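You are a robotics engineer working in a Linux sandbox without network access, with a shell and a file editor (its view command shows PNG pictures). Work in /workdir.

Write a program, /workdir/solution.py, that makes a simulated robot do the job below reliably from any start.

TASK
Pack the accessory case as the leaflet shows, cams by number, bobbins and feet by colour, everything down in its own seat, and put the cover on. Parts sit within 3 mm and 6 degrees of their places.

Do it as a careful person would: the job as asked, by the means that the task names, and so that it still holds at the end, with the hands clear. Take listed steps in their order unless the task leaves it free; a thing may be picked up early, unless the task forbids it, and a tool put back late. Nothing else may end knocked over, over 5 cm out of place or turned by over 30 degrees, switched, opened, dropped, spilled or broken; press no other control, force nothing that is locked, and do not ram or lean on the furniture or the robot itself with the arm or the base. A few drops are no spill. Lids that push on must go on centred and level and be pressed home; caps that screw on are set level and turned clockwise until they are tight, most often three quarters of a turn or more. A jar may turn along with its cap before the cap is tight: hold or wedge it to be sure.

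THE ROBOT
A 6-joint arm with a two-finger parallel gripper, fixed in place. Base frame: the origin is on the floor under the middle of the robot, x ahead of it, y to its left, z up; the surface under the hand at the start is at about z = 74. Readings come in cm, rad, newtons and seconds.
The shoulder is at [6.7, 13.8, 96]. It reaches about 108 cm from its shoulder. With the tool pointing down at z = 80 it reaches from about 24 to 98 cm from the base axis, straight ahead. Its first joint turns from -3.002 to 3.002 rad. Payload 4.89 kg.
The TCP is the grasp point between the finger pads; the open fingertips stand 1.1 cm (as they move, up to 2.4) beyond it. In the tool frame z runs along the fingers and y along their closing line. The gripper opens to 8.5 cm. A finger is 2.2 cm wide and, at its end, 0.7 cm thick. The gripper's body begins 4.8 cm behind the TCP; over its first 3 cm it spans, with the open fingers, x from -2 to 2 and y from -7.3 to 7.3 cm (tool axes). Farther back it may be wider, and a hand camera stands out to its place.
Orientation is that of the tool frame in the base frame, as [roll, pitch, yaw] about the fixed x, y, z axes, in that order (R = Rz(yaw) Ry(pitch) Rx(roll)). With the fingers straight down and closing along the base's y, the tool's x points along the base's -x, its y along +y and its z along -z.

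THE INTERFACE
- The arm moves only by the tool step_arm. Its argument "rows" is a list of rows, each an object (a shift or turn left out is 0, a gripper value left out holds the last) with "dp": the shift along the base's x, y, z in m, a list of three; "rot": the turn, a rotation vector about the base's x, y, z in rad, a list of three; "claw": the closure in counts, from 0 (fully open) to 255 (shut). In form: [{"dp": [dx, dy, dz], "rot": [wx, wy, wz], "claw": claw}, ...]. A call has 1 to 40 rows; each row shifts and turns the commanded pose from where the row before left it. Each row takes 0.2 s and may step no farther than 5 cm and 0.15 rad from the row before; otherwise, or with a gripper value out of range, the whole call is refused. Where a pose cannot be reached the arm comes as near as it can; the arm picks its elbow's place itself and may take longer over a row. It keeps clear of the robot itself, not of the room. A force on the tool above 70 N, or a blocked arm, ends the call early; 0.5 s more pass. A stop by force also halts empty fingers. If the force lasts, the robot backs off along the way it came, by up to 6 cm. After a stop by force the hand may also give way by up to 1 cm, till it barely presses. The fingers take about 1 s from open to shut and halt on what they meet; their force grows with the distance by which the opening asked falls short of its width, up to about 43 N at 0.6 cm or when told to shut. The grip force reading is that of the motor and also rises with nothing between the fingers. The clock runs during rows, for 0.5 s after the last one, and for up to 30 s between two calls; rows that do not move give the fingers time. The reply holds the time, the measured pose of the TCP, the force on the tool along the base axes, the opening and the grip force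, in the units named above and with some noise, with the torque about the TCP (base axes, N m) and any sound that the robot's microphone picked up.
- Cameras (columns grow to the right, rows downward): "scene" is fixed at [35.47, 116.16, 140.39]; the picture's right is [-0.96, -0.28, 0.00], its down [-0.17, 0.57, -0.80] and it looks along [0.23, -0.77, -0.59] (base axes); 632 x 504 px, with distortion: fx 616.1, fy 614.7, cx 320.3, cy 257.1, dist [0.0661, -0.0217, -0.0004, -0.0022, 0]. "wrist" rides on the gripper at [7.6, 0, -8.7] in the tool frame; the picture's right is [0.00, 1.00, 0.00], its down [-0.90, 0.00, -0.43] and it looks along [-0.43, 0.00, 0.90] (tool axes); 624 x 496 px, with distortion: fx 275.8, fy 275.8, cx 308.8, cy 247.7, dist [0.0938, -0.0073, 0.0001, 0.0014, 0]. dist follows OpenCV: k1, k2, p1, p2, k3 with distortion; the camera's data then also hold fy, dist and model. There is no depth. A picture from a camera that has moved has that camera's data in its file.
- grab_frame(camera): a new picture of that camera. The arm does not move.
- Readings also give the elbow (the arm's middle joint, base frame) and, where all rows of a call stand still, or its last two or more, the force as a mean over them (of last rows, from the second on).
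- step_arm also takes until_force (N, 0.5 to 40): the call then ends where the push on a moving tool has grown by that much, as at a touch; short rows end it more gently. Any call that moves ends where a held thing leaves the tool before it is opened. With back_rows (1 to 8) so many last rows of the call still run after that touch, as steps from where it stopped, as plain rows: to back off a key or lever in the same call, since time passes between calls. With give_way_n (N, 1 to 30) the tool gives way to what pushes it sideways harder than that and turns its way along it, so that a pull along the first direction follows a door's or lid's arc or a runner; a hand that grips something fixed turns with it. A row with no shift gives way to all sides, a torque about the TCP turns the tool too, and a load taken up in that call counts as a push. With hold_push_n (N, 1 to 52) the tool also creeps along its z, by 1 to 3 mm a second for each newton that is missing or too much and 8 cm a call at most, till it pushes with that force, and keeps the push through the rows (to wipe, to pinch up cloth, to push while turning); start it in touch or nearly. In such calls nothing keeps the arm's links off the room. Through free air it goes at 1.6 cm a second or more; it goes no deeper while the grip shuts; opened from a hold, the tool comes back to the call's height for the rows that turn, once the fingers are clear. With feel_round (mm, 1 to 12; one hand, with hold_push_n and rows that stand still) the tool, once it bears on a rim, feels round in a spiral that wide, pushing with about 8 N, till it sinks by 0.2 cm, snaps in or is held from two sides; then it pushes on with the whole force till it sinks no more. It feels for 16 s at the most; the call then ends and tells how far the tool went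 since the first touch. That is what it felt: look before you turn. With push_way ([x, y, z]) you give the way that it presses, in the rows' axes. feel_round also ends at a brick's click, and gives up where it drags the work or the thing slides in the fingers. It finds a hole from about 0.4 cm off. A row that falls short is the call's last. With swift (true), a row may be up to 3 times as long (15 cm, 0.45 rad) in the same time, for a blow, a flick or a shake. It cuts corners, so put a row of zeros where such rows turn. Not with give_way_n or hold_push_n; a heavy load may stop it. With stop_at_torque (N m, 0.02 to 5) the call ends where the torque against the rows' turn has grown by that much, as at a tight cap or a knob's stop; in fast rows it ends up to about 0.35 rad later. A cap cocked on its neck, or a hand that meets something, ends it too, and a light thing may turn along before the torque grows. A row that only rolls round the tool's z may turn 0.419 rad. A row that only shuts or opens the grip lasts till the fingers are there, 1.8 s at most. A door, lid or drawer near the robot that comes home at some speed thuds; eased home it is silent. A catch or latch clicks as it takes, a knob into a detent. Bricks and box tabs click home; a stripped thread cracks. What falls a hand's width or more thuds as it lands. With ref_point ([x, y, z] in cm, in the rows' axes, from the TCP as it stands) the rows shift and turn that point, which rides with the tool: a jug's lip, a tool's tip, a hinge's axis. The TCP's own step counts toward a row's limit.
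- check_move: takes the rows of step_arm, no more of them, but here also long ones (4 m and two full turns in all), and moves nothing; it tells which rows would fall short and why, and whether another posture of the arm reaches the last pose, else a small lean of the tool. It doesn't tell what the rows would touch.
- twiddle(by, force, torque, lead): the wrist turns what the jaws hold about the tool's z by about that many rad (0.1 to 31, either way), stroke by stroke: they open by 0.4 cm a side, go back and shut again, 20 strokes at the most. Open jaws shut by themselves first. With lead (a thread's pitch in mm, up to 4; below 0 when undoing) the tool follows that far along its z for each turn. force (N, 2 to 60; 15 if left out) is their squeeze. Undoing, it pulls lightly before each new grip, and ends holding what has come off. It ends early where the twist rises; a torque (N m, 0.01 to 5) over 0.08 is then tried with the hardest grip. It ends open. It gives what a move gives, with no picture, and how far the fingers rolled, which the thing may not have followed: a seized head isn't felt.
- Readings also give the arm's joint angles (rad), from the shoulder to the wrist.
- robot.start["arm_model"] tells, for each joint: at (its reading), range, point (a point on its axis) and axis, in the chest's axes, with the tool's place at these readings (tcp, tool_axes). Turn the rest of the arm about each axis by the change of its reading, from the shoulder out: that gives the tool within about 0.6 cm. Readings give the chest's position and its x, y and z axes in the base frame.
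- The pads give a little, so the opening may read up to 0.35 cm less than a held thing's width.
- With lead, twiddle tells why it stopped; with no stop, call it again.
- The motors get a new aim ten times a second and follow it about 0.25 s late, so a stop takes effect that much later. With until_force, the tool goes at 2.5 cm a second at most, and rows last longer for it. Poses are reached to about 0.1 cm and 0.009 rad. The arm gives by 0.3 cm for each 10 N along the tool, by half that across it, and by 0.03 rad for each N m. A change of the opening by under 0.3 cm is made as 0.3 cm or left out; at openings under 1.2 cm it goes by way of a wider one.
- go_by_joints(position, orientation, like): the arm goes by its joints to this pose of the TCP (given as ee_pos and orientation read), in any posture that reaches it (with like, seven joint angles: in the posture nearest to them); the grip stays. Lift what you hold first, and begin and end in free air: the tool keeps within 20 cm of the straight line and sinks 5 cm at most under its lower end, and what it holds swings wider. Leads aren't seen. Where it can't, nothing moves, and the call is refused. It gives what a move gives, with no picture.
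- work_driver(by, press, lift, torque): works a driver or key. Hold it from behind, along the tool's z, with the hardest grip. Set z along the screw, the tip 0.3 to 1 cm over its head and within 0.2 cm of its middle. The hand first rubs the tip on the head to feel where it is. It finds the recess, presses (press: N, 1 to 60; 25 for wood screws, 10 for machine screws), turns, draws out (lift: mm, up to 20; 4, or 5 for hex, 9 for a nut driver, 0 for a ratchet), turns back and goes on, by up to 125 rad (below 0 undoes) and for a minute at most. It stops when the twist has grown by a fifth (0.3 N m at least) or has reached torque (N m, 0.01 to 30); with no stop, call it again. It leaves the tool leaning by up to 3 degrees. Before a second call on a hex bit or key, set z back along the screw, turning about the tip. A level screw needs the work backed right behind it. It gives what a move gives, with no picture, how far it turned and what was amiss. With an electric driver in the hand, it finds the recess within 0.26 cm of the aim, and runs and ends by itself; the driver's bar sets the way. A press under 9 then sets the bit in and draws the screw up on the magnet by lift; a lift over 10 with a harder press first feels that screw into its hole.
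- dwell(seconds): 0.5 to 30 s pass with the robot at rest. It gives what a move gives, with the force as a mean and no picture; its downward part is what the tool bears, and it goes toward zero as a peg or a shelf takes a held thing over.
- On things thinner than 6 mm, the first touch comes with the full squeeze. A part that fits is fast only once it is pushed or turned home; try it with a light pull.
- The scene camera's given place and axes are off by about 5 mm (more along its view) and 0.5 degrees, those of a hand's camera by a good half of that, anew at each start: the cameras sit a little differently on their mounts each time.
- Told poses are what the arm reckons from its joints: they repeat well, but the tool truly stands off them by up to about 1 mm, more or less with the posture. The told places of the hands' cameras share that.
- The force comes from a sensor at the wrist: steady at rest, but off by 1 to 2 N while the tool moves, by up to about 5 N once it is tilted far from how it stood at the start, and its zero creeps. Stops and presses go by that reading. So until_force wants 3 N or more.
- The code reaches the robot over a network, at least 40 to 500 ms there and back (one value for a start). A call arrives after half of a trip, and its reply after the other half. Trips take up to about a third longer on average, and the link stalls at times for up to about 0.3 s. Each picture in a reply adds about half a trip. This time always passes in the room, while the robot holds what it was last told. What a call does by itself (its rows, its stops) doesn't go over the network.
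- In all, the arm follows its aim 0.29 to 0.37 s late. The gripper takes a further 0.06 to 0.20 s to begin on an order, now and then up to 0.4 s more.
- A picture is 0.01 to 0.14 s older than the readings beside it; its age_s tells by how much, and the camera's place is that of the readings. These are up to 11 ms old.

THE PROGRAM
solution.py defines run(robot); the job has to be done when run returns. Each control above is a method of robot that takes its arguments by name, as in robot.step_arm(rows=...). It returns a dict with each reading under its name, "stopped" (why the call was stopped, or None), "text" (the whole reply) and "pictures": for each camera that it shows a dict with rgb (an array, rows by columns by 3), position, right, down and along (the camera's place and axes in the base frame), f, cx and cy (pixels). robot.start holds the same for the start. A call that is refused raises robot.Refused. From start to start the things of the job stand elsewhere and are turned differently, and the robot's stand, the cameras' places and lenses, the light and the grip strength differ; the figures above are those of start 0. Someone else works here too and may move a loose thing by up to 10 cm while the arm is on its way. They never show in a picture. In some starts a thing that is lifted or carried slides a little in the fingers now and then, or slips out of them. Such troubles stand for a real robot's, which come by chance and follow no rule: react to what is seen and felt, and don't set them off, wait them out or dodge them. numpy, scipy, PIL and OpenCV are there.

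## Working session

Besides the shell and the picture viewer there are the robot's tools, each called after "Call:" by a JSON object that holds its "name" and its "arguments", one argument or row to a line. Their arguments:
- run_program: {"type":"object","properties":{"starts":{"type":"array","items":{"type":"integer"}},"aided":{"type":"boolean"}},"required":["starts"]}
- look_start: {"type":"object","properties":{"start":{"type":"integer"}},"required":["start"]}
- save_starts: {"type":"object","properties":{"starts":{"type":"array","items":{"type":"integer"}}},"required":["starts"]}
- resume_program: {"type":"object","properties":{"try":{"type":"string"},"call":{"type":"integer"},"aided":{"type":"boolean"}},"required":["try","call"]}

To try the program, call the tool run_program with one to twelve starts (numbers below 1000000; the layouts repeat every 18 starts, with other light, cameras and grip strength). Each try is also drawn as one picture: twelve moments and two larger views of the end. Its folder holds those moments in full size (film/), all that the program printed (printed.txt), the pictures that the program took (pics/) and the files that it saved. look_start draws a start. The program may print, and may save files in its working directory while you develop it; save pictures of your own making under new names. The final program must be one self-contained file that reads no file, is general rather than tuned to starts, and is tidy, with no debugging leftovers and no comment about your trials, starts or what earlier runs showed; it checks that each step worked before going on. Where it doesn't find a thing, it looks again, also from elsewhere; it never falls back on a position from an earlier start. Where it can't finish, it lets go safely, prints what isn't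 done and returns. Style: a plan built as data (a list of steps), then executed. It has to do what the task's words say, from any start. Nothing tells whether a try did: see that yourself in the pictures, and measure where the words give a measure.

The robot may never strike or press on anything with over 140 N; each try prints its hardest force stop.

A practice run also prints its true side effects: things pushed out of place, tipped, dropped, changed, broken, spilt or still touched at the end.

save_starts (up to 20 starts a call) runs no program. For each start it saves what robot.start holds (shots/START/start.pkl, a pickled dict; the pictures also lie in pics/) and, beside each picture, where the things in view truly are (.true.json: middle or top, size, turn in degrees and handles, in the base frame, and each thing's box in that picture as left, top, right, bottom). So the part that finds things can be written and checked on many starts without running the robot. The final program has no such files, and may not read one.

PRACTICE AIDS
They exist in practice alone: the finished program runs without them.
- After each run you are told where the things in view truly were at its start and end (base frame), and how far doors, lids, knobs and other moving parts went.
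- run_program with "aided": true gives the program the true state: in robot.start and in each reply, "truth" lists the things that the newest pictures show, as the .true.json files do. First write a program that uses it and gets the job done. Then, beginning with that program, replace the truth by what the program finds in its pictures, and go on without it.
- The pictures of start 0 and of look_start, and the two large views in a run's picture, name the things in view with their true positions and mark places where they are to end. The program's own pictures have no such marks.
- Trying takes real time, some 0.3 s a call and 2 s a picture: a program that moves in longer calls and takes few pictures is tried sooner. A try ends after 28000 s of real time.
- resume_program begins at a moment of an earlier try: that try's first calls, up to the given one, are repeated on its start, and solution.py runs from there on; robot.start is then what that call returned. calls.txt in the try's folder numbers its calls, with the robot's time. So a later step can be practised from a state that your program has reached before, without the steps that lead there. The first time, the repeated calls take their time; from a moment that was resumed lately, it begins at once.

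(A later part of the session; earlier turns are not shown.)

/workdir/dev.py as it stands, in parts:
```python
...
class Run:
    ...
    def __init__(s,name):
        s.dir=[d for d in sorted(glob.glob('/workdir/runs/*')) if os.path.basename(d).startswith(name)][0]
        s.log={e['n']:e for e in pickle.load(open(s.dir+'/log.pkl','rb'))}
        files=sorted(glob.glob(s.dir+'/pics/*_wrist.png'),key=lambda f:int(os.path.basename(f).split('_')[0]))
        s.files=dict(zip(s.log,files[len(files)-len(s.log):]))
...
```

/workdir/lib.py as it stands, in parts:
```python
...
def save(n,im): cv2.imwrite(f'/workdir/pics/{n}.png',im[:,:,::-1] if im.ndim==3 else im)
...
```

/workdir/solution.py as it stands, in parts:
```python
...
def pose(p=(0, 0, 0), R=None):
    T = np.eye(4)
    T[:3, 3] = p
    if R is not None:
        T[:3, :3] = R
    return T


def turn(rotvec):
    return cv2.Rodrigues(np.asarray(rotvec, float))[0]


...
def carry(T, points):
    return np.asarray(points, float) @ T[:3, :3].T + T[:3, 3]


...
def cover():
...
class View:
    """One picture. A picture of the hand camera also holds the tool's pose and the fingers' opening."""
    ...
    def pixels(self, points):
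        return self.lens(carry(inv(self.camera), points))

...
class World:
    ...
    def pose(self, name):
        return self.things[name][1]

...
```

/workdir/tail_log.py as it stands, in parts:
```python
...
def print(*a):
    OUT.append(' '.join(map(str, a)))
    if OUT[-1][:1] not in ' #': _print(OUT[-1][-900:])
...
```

View /workdir/runs/029_start361/film.png

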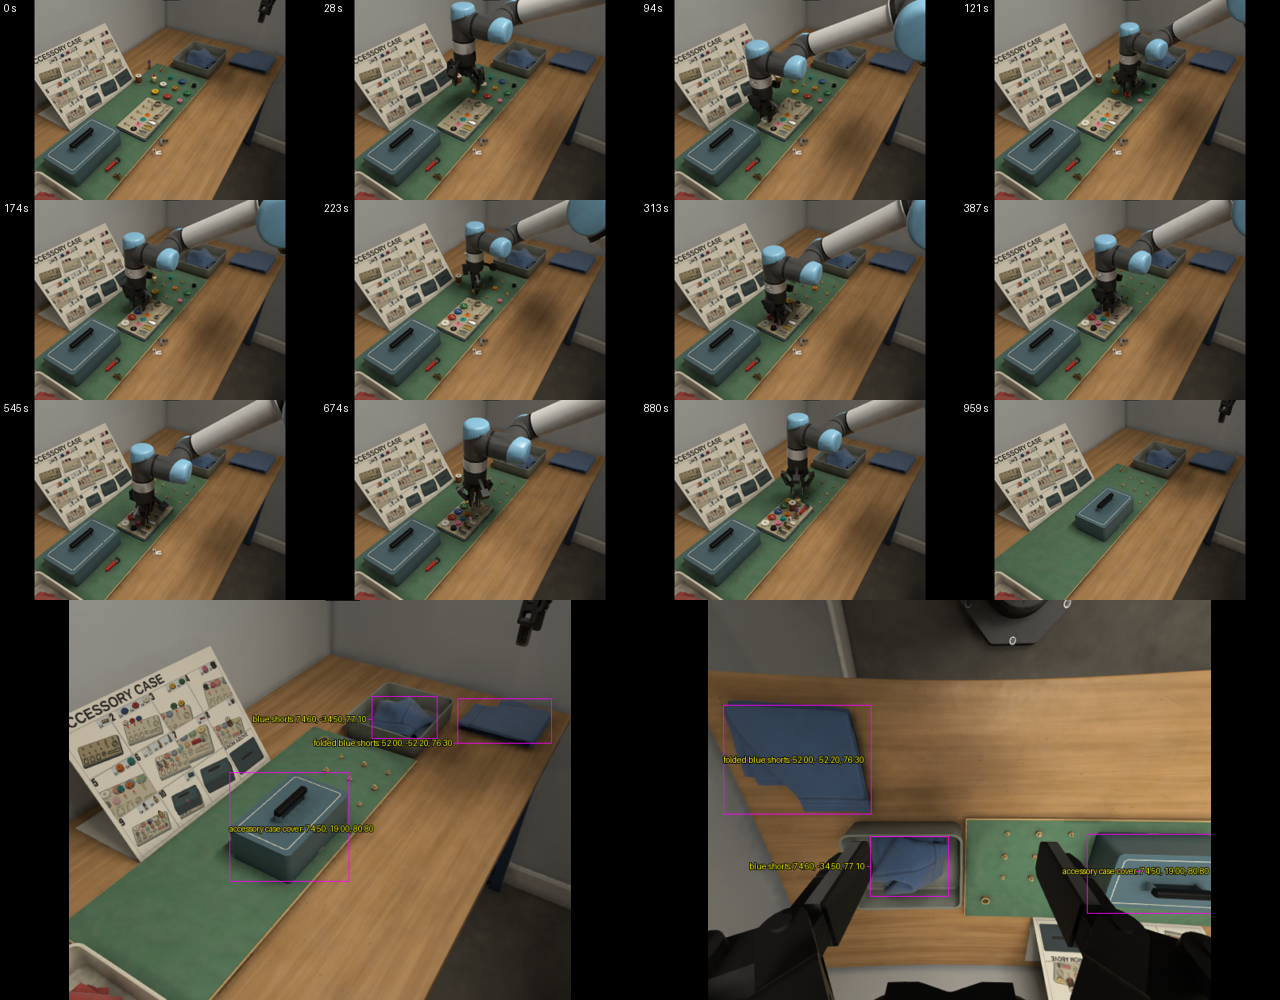

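```bash
cd /workdir; ls runs/029_start361; ls runs/029_start361/pics | tail -24; tail -40 runs/029_start361/calls.txt | cut -c1-150; cat src/p8_scout.py
```

```text
calls.txt
film
film.png
pics
printed.txt
solution.py
520_wrist.json
520_wrist.png
524_wrist.json
524_wrist.png
527_wrist.json
527_wrist.png
537_wrist.json
537_wrist.png
540_wrist.json
540_wrist.png
542_wrist.json
542_wrist.png
544_wrist.json
544_wrist.png
547_wrist.json
547_wrist.png
551_wrist.json
551_wrist.png
554_wrist.json
554_wrist.png
569_wrist.json
569_wrist.png
571_wrist.json
571_wrist.png
483 871.6 s step_arm
484 875.1 s step_arm
485 876.2 s step_arm
486 878.5 s step_arm
487 880.0 s step_arm
488 880.1 s grab_frame
489 882.4 s step_arm
490 884.2 s step_arm
491 884.2 s grab_frame
492 889.6 s step_arm
493 889.7 s grab_frame
494 893.1 s step_arm
495 893.2 s grab_frame
496 897.6 s step_arm
497 902.6 s step_arm
498 902.6 s grab_frame
499 903.9 s step_arm
500 906.6 s step_arm
501 908.2 s step_arm
502 908.2 s grab_frame
503 910.3 s step_arm
504 914.2 s step_arm
505 914.3 s grab_frame
506 915.8 s step_arm
507 919.7 s step_arm
508 920.8 s step_arm
509 922.1 s step_arm
510 924.9 s step_arm
511 927.8 s step_arm
512 930.8 s step_arm
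513 933.1 s step_arm
514 934.5 s step_arm
515 941.9 s step_arm
516 942.8 s step_arm
517 943.9 s step_arm
518 945.8 s step_arm
519 945.9 s grab_frame
520 951.5 s step_arm
521 951.6 s grab_frame
522 958.5 s step_arm


# ------------------------------------------------------------------------------ looking and finding

class Scout:
    """Moves the camera about and keeps the world up to date.

    overview holds the first pictures, and first_seen the (shape, pose) pairs of the parts that they show.
    doubts maps each thing that has to be found anew to the place where it may be, or to None.
    vague tells for a part that was looked for whether its pose was hard to make out.
    load is the (shape, pose in the tool frame) of what the fingers hold.
    """

    SURVEYS = [(0.0, 0.3, [(-13, -28), (-13, 0), (-13, 28), (8, 30), (8, 0), (8, -30)]),
               (0.7, 0.45, [(10, -30), (14, -10), (8, 12), (5, 34), (-10, 36), (-24, 20), (-10, 8), (-24, -5),
                            (-12, -28)])]
    ROUND_THE_TRAY = [(0.1, 0.3), (0.8, 0.7), (1.57, 0.15), (2.3, 0.7), (3.1, 0.3)]

    def __init__(self, robot):
        self.robot, self.arm = robot, Arm(robot)
        self.world = World(self.arm)
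        self.finder = Finder(self.world)
        self.told_mount = self.mount = inv(self.arm.tool) @ View(robot.start["pictures"]["wrist"]).camera
        self.overview, self.first_seen = [], []
        self.doubts, self.vague, self.load = dict.fromkeys(KINDS), {}, None

    def look(self):
        view = View(self.robot.grab_frame(camera="wrist")["pictures"]["wrist"])
        view.attach(view.camera @ inv(self.told_mount), self.arm.gap, self.mount)
        self.arm.correct(view.tool)
        return view

    def travel(self, goal):
        self.arm.go(self.world.route(goal, self.arm.gap, self.load))

    def screens(self, view, *skip):
        """All that can hide a thing in a picture."""
        held = [] if self.load is None else [(self.load[0], view.tool @ self.load[1])]
        return self.world.others("board", *skip) + held

    def look_at(self, target, distance, directions, skip=()):
        """Pictures of a place from about these (azimuth, slope) directions, as far as the arm gets there."""
        views = []
        for azimuth, slope in directions:
            for tool in itertools.islice(self.world.viewpoints(target, distance, azimuth, slope, self.mount, skip), 12):
                if all(norm((tool @ self.mount - view.camera)[:3, 3]) > 0.3 * distance for view in views):
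                    try:
                        self.travel(tool)
                    except Trouble:
                        continue
                    if self.arm.gap < OPEN_GAP - 0.5:
                        self.arm.fingers(OPEN_GAP)
                    views.append(self.look())
                    break
        return views

    def look_at_tray(self, distance, directions):
        tray = self.world.pose("tray")
        return self.look_at(tray[:3, 3], distance, np.add(directions, (heading(tray), 0)), KINDS)

    def survey(self, azimuth, slope, spots):
        board = self.world.pose("board")
        return [view for spot in spots
                for view in self.look_at(carry(board, (*spot, 0)), 32, [(heading(board) + azimuth, slope)], ["cover"])]

    def furnish(self, board):
        self.world.put("board", BOARD, board)
        for name, (shape, at) in FURNITURE.items():
            self.world.put(name, shape, board @ pose((*at, -BOARD_HEIGHT)))

    def spot_tray(self):
        """Find the tray roughly, in the fixed camera's picture or else with the hand camera swung round."""
        views, home = [View(self.robot.start["pictures"]["scene"])], self.arm.aim
        for swing_by in (0.0, 0.5, 1.0, -0.5, None):
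            score, tray = find_from_above(views, TRAY, TABLE + BOARD_HEIGHT + TRAY_HEIGHT, 0, "mat", home[:3, 3], 0.5,
                                          np.arange(0, 2 * np.pi, 0.1))
            if score > 0.5:
                self.world.put("tray", TRAY, tray)
                self.furnish(tray @ pose((0, 5.5, -TRAY_HEIGHT), turn(Z * np.pi / 2)))
                return
            if swing_by is not None:
                self.arm.move(pose(R=turn(Z * swing_by)) @ home, 3)
                views = [self.look()]
        raise Trouble("the tray is not to be seen")

    def find_board(self, views):
        tray, board = self.world.pose("tray"), self.world.pose("board")
        height = tray[2, 3] - TRAY_HEIGHT
        _, rough = find_from_above(views, BOARD, height, 0, "wood", tray[:3, 3], 1.0,
                                   heading(board) + np.arange(-0.3, 0.31, 0.03))
        fits = [fit_big(BOARD, shifted(T, Z * (height - T[2, 3])), views, self.world.others("board", *FURNITURE))
                for T in (board, rough) if T is not None]
        self.furnish(max(fits, key=agreement_of)[0])

    def find_cover(self, views):
        """Returns whether the pictures show the cover, flat on the board or else resting on something."""
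        shape, board = KINDS["cover"].shape, self.world.pose("board")
        screens = [self.world.things[name] for name in FURNITURE]
        T, share = None, 0
        if views and "cover" in self.world.things and self.world.over_tray(self.world.pose("cover")[:3, 3], 6):
            T, share = self.finder.gauge(KINDS["cover"], views, self.world.pose("cover"))
        for lift in (0, 1.5, 3.5):
            _, rough = find_from_above(views, shape, board[2, 3] + lift, 6.6, "mat", board[:3, 3], 0.5,
                                       np.arange(0, np.pi, 0.05), screens)
            fit = (None, 0, 0) if rough is None else fit_big(shape, rough, views, screens, level=lift == 0)
            if fit[1] > share + 0.03:
                T, share, _ = fit
            if share > 0.55 and not self.world.over_tray(T[:3, 3], 6):
                break
        if share > Finder.SEEN:
            self.world.put("cover", shape, T)
            self.doubts.pop("cover", None)
        return share > Finder.SEEN

    def watch_cover(self, view):
        """Doubt the cover's place if a picture that should show it does not, since the hand has to keep off it."""
        if "cover" in self.world.things:
            _, share, count = fit_big(*self.world.things["cover"], [view], self.screens(view, "cover"), near=True)
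            if count > 80 and share < 0.25:
                self.doubts["cover"] = None

    def calibrate(self):
        """Look at the tray from all round, to find its exact place and the camera's true place on the hand."""
        for aside in (0.0, 0.3):
            views = self.look_at_tray(24, np.add(self.ROUND_THE_TRAY, (aside, 0)))
            tray = self.world.pose("tray")
            _, tray = find_from_above(views, TRAY, tray[2, 3], 0, "mat", tray[:3, 3], 0.4,
                                      heading(tray) + np.arange(-0.6, 0.61, 0.03))
            if len(views) > 2 and tray is not None:
                sightings = [Sighting(view, TRAY, lambda x, view=view: (view.camera @ twist(x[6:]), tray @ twist(x)),
                                      self.screens(view, "tray")) for view in views]
                x, share, _ = fit_edges(sightings, [1, 1, 0.5, FIXED, FIXED, 0.1] + [0.4] * 3 + [0.01] * 3,
                                        (12, 8, 6, 4, 3, 2, 2, 1.5))
                if share > 0.45:
                    self.mount = self.mount @ twist(x[6:])
                    self.world.put("tray", TRAY, tray @ twist(x))
                    return views
        raise Trouble("the tray's seats are not to be made out")

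    def find_case(self):
        """Find the tray, the board and the cover."""
        self.spot_tray()
        views = self.survey(*self.SURVEYS[0])
        self.find_board(views)
        if not self.find_cover(views):
            self.seek(KINDS["cover"])
        close = self.calibrate()
        self.overview = views + close
        for view in self.overview:
            view.attach(view.tool, view.gap, self.mount)
        self.find_board(views)
        self.find_cover(self.overview)
        self.finder.set_balance(close)

    def find_parts(self):
        """Find the parts in the overview, the most distinct ones first; look closer where that leaves a doubt."""
        for name in SEARCH_ORDER:
            kind = KINDS[name]
            T, score = self.finder.search(kind, self.overview)
            if score > Finder.LIKELY:
                self.world.put(name, kind.shape, T)
                self.first_seen.append((kind.shape, T))
                self.doubts[name] = carry(T, kind.shape.middle)
            if score > Finder.SURE:
                del self.doubts[name]
        for name in SEARCH_ORDER:
            try:
                self.seek(KINDS[name])
            except Trouble as trouble:
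                print(f"{name}: {trouble}")

    def in_seat(self, kind):
        """Whether a thing is known to be at its place, all the way down and the right way round."""
        return kind.name not in self.doubts and kind.sits(inv(self.world.pose("tray")) @ self.world.pose(kind.name))

    def doubt(self, kind):
        if kind.name in self.world.things:
            self.doubts[kind.name] = carry(self.world.pose(kind.name), kind.shape.middle)

    def confirm(self, kind, views):
        """Whether the pictures show a part, which should be in its seat, down in it. If not, it is doubted."""
        tray = self.world.pose("tray")
        if not views or kind.name not in self.world.things or not kind.sits(inv(tray) @ self.world.pose(kind.name)):
            return False
        T = self.finder.verify(kind, views, self.world.pose(kind.name))
        if T is None or not kind.sits(inv(tray) @ T):
            self.doubt(kind)
            return False
        self.doubts.pop(kind.name, None)
        return True

    def inspect(self, kind, point):
        """Look closely at a place from two sides. Returns the thing's likeliest pose there and its agreement."""
        outward = np.arctan2(point[1], point[0])
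        views = self.look_at(point, 22, [(outward - 0.9, 0.5), (outward + 0.9, 0.5)], [kind.name])
        if self.confirm(kind, views):
            return self.world.pose(kind.name), 1.0
        T, score = self.finder.search(kind, views, point)
        former = [self.world.pose(kind.name)] if kind.name in self.world.things else []
        others = [self.finder.refine(kind, views, P, True) for P in former + [self.world.pose("tray") @ kind.seat]
                  if views and norm(P[:3, 3] - point) < 4]
        if max([score] + [better for _, better in others]) < Finder.SURE + 0.1 and len(views) > 1:
            others.append(self.finder.search(kind, views, point, True))
        T, score = max([(T, 1.12 * score)] + others, key=agreement_of)
        if score > 0 and len(views) > 1 and self.world.over_tray(T[:3, 3], 0):
            return self.finder.polish(kind, views, T, score)
        return T, score

    def outlooks(self, hint):
        """Sets of new pictures: about the hint, then of the whole bench."""
        if hint is not None:
            outward = np.arctan2(hint[1], hint[0])
            yield self.look_at(hint, 32, [(outward + 1.0, 0.35), (outward - 1.0, 0.35)], ["cover"])
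        for survey in self.SURVEYS:
            yield self.survey(*survey)

    def haunts(self, kind, hint):
        """Lists of places where a part may lie, each with the agreement that will do once they are inspected."""
        if hint is not None:
            yield [hint], Finder.SURE if self.world.over_tray(hint, 3) else Finder.FAIR
        seat = [carry(self.world.pose("tray") @ kind.seat, kind.shape.middle)]
        for number, views in enumerate(self.outlooks(hint)):
            yield self.finder.leads(kind, views) + seat * (number == 0), Finder.FAIR
        yield [], Finder.LIKELY

    def seek(self, kind):
        """Find a thing if its place is in doubt."""
        if kind.name not in self.doubts:
            return
        if kind.name != "cover":
            return self.seek_part(kind)
        if not any(self.find_cover(views) for views in self.outlooks(self.doubts["cover"])):
            raise Trouble("the cover is not to be found")

    def seek_part(self, kind):
        T, score = None, 0.0
        for points, enough in self.haunts(kind, self.doubts[kind.name]):
            for point in points:
                if score <= Finder.SURE:
                    T, score = max((T, score), self.inspect(kind, point), key=agreement_of)
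            if score > enough:
                self.world.put(kind.name, kind.shape, T)
                self.doubts.pop(kind.name, None)
                self.vague[kind.name] = score < (Finder.SURE if kind.off_rest(T) > 0.15 else Finder.FAIR)
                return
        raise Trouble("it is not to be found")

    def follow_tray(self, views, unless_within=0.0):
        """Fit the tray anew, since it is loose; if it has gone from its place, look for it from higher up."""
        old = self.world.pose("tray")
        T, share, count = fit_big(TRAY, old, views, self.screens(views[0], "tray") if views else [], near=True)
        for _ in range(2):
            if share < Finder.SEEN or count < 100:
                self.arm.move(shifted(self.arm.aim, Z * 7), 2.5)
                view = self.look()
                screens = self.screens(view, "tray", *PARTS)
                _, rough = find_from_above([view], TRAY, old[2, 3], 0, "mat", old[:3, 3], 0.4,
                                           np.arange(0, 2 * np.pi, 0.05), screens)
                T, share, count = fit_big(TRAY, old if rough is None else rough, [view], screens)
        if share < Finder.SEEN or count < 100:
            raise Trouble("the tray is not to be seen")
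        if abs(carry(T, TRAY.vertices) - carry(old, TRAY.vertices)).max() > unless_within:
            self.world.move_tray(T)

    def free_spots(self, kind):
        """A few bare places on the board, in its frame, that are easy to reach and not far from the thing."""
        board, spots = self.world.pose("board"), []
        probe = turned((0.3, 4.5, 6, 4.5, None))
        disc = np.vstack([circle(0, 0, 0, r, 16) for r in (0.7, 1.8, 3.0)])
        thing = self.world.pose(kind.name)[:3, 3] if self.load is None else self.arm.tool[:3, 3]

        def effort(spot):
            point = carry(board, spot)
            return 0.25 * norm(point - thing) + abs(norm(point[:2]) - 68)

        for spot in sorted(corners(np.arange(-11, 10, 2), np.arange(-35, 36, 2), (0,)), key=effort):
            T = board @ pose(spot)
            if (all(norm(spot - other) > 9 for other in spots) and self.world.clearance(probe, T, (kind.name,), 0.2) > 0
                    and any(self.finder.is_bare(view, carry(T, disc), self.first_seen) for view in self.overview)):
                spots.append(spot)
                if len(spots) == 5:
                    break
        return spots
```

```bash
cd /workdir; cat runs/029_start361/pics/542_wrist.json; echo; cat > t_end.py <<'EOF'
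"""Rectified top view of the packed tray, from the last pictures before the cover."""
import sys, glob, json, re, os
import numpy as np, cv2
from PIL import Image
import solution as S, lib
def load(p):
    d = json.load(open(p[:-4] + '.json')); d['rgb'] = np.array(Image.open(p).convert('RGB'))
    return d
def main(run, starts, name):
    tiles = []
    for s in starts:
        folder = f'runs/{run}_start{s}'
        pics = sorted(glob.glob(folder + '/pics/*_wrist.png'))
        # the last picture taken with the open hand looking steeply at the tray, before the cover
        best = None
        for p in pics[::-1][:14]:
            d = load(p); v = S.View(d)
            along = v.camera[:3, 2]
            if -along[2] > 0.97 and 93 < v.camera[2, 3] < 101:
                hit = v.camera[:3, 3] + along * (76.8 - v.camera[2, 3]) / along[2]
                best = (p, d, v, hit); break
        p, d, v, hit = best
        xs = np.arange(-12, 12, 0.038); ys = np.arange(8, -8, -0.038)
        T = S.pose(hit, S.turn(S.Z * -np.pi / 2))
        grid = np.stack(np.broadcast_arrays(xs, ys[:, None], 0.7), -1)
        uv = v.pixels(S.carry(T, grid.reshape(-1, 3)).reshape(grid.shape)).astype(np.float32)
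        im = cv2.remap(d['rgb'], uv, None, cv2.INTER_CUBIC)
        im = np.clip(im.astype(float) * 190 / np.percentile(im, 92), 0, 255).astype(np.uint8)
        cv2.putText(im, f'{s} {os.path.basename(p)[:3]}', (5, 18), 0, 0.6, (255, 255, 0), 2)
        tiles.append(im)
    while len(tiles) % 2: tiles.append(tiles[0] * 0)
    Image.fromarray(np.vstack([np.hstack(tiles[i:i + 2]) for i in range(0, len(tiles), 2)])).save(f'pics/{name}.png')
main(sys.argv[1], sys.argv[3:], sys.argv[2])
EOF
python t_end.py 029 end_a 360 361 362 363 364 365; python t_end.py 029 end_b 366 367 368 369 370 371
```

```text
{"position": [68.51, 10.47, 96.7], "right": [-0.8031, 0.5958, 0.0004], "down": [0.5155, 0.6945, 0.502], "along": [0.2989, 0.4034, -0.8649], "f": 275.8, "cx": 308.8, "cy": 247.7, "fy": 275.8, "dist": [0.0938, -0.0073, 0.0001, 0.0014, 0], "model": "radial", "age_s": 0.092}Traceback (most recent call last):
  File "/workdir/t_end.py", line 33, in <module>
    main(sys.argv[1], sys.argv[3:], sys.argv[2])
    ~~~~^^^^^^^^^^^^^^^^^^^^^^^^^^^^^^^^^^^^^^^^
  File "/workdir/t_end.py", line 22, in main
    p, d, v, hit = best
    ^^^^^^^^^^^^
TypeError: cannot unpack non-iterable NoneType object
Traceback (most recent call last):
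  File "/workdir/t_end.py", line 33, in <module>
    main(sys.argv[1], sys.argv[3:], sys.argv[2])
    ~~~~^^^^^^^^^^^^^^^^^^^^^^^^^^^^^^^^^^^^^^^^
  File "/workdir/t_end.py", line 22, in main
    p, d, v, hit = best
    ^^^^^^^^^^^^
TypeError: cannot unpack non-iterable NoneType object
```

```bash
cd /workdir; for s in 360 361; do for f in $(ls runs/029_start$s/pics/*_wrist.json | tail -11); do python -c "
import json,sys; d=json.load(open('$f')); print('$f'[-14:], d['position'], d['along'])"; done; echo; done; ls runs/029_start360/pics | wc -l;  grep -c grab runs/029_start360/calls.txt
```

```text
404_wrist.json [61.96, 39.09, 98.73] [0.4287, 0.0027, -0.9034]
407_wrist.json [50.18, 36.8, 96.84] [0.4606, -0.1954, -0.8659]
411_wrist.json [58.37, 21.77, 97.04] [0.0849, 0.4934, -0.8656]
413_wrist.json [58.3, 48.01, 96.29] [0.2844, -0.4126, -0.8654]
415_wrist.json [58.3, 30.37, 96.32] [0.299, 0.4025, -0.8652]
417_wrist.json [62.06, 38.99, 98.85] [0.4307, 0.0045, -0.9025]
420_wrist.json [71.47, 55.63, 94.49] [0.0081, 0.6525, -0.7578]
425_wrist.json [71.5, 55.69, 91.72] [0.0014, 0.6522, -0.7581]
428_wrist.json [64.58, 28.92, 99.49] [0.0024, 0.6521, -0.7582]
440_wrist.json [64.11, 27.93, 111.02] [0.0149, 0.4207, -0.9071]
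442_wrist.json [54.32, 44.09, 110.97] [0.3761, -0.1861, -0.9077]

524_wrist.json [78.6, -4.6, 88.1] [0.4268, 0.0004, -0.9043]
527_wrist.json [70.5, 17.22, 94.53] [0.2123, -0.3668, -0.9057]
537_wrist.json [70.53, 17.21, 94.31] [0.2127, -0.3668, -0.9056]
540_wrist.json [68.28, 27.74, 96.73] [0.2846, -0.4127, -0.8653]
542_wrist.json [68.51, 10.47, 96.7] [0.2989, 0.4034, -0.8649]
544_wrist.json [72.34, 18.79, 99.31] [0.4329, -0.0002, -0.9014]
547_wrist.json [81.38, 53.24, 97.0] [0.0003, -0.4326, -0.9016]
551_wrist.json [81.51, 53.22, 94.16] [-0.0002, -0.433, -0.9014]
554_wrist.json [74.51, 26.64, 102.04] [0.0005, -0.433, -0.9014]
569_wrist.json [71.36, 8.64, 111.48] [0.1308, 0.4068, -0.9041]
571_wrist.json [66.09, 26.39, 111.45] [0.313, -0.2909, -0.9041]

184
90
```

```bash
cd /workdir; cat > t_end.py <<'EOF'
"""Rectified top view of the packed tray, from the last check picture before the cover."""
import sys, glob, json, re, os
import numpy as np, cv2
from PIL import Image
import solution as S
def load(p):
    d = json.load(open(p[:-4] + '.json')); d['rgb'] = np.array(Image.open(p).convert('RGB'))
    return d
def main(run, starts, name):
    tiles = []
    for s in starts:
        folder = f'runs/{run}_start{s}'
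        pics = sorted(glob.glob(folder + '/pics/*_wrist.png'), key=lambda p: int(os.path.basename(p).split('_')[0]))
        for p in pics[::-1]:
            d = load(p); v = S.View(d)
            along = v.camera[:3, 2]
            if abs(along[0] - 0.43) < 0.03 and abs(along[1]) < 0.1 and 98 < v.camera[2, 3] < 100:
                break
        hit = v.camera[:3, 3] * (1, 1, 0) + (2.2, 0, 76.8)
        xs = np.arange(-12, 12, 0.038); ys = np.arange(8, -8, -0.038)
        T = S.pose(hit, S.turn(S.Z * -np.pi / 2))
        grid = np.stack(np.broadcast_arrays(xs, ys[:, None], 0.7), -1)
        uv = v.pixels(S.carry(T, grid.reshape(-1, 3)).reshape(grid.shape)).astype(np.float32)
        im = cv2.remap(d['rgb'], uv, None, cv2.INTER_CUBIC)
        im = np.clip(im.astype(float) * 190 / np.percentile(im, 92), 0, 255).astype(np.uint8)
        cv2.putText(im, f'{s} {os.path.basename(p)[:3]}', (5, 18), 0, 0.6, (255, 255, 0), 2)
        tiles.append(im)
    while len(tiles) % 2: tiles.append(tiles[0] * 0)
    Image.fromarray(np.vstack([np.hstack(tiles[i:i + 2]) for i in range(0, len(tiles), 2)])).save(f'pics/{name}.png')
main(sys.argv[1], sys.argv[3:], sys.argv[2])
EOF
python t_end.py 029 end_a 360 361 362 363 364 365; python t_end.py 029 end_b 366 367 368 369 370 371
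```

```text
(no output)
```

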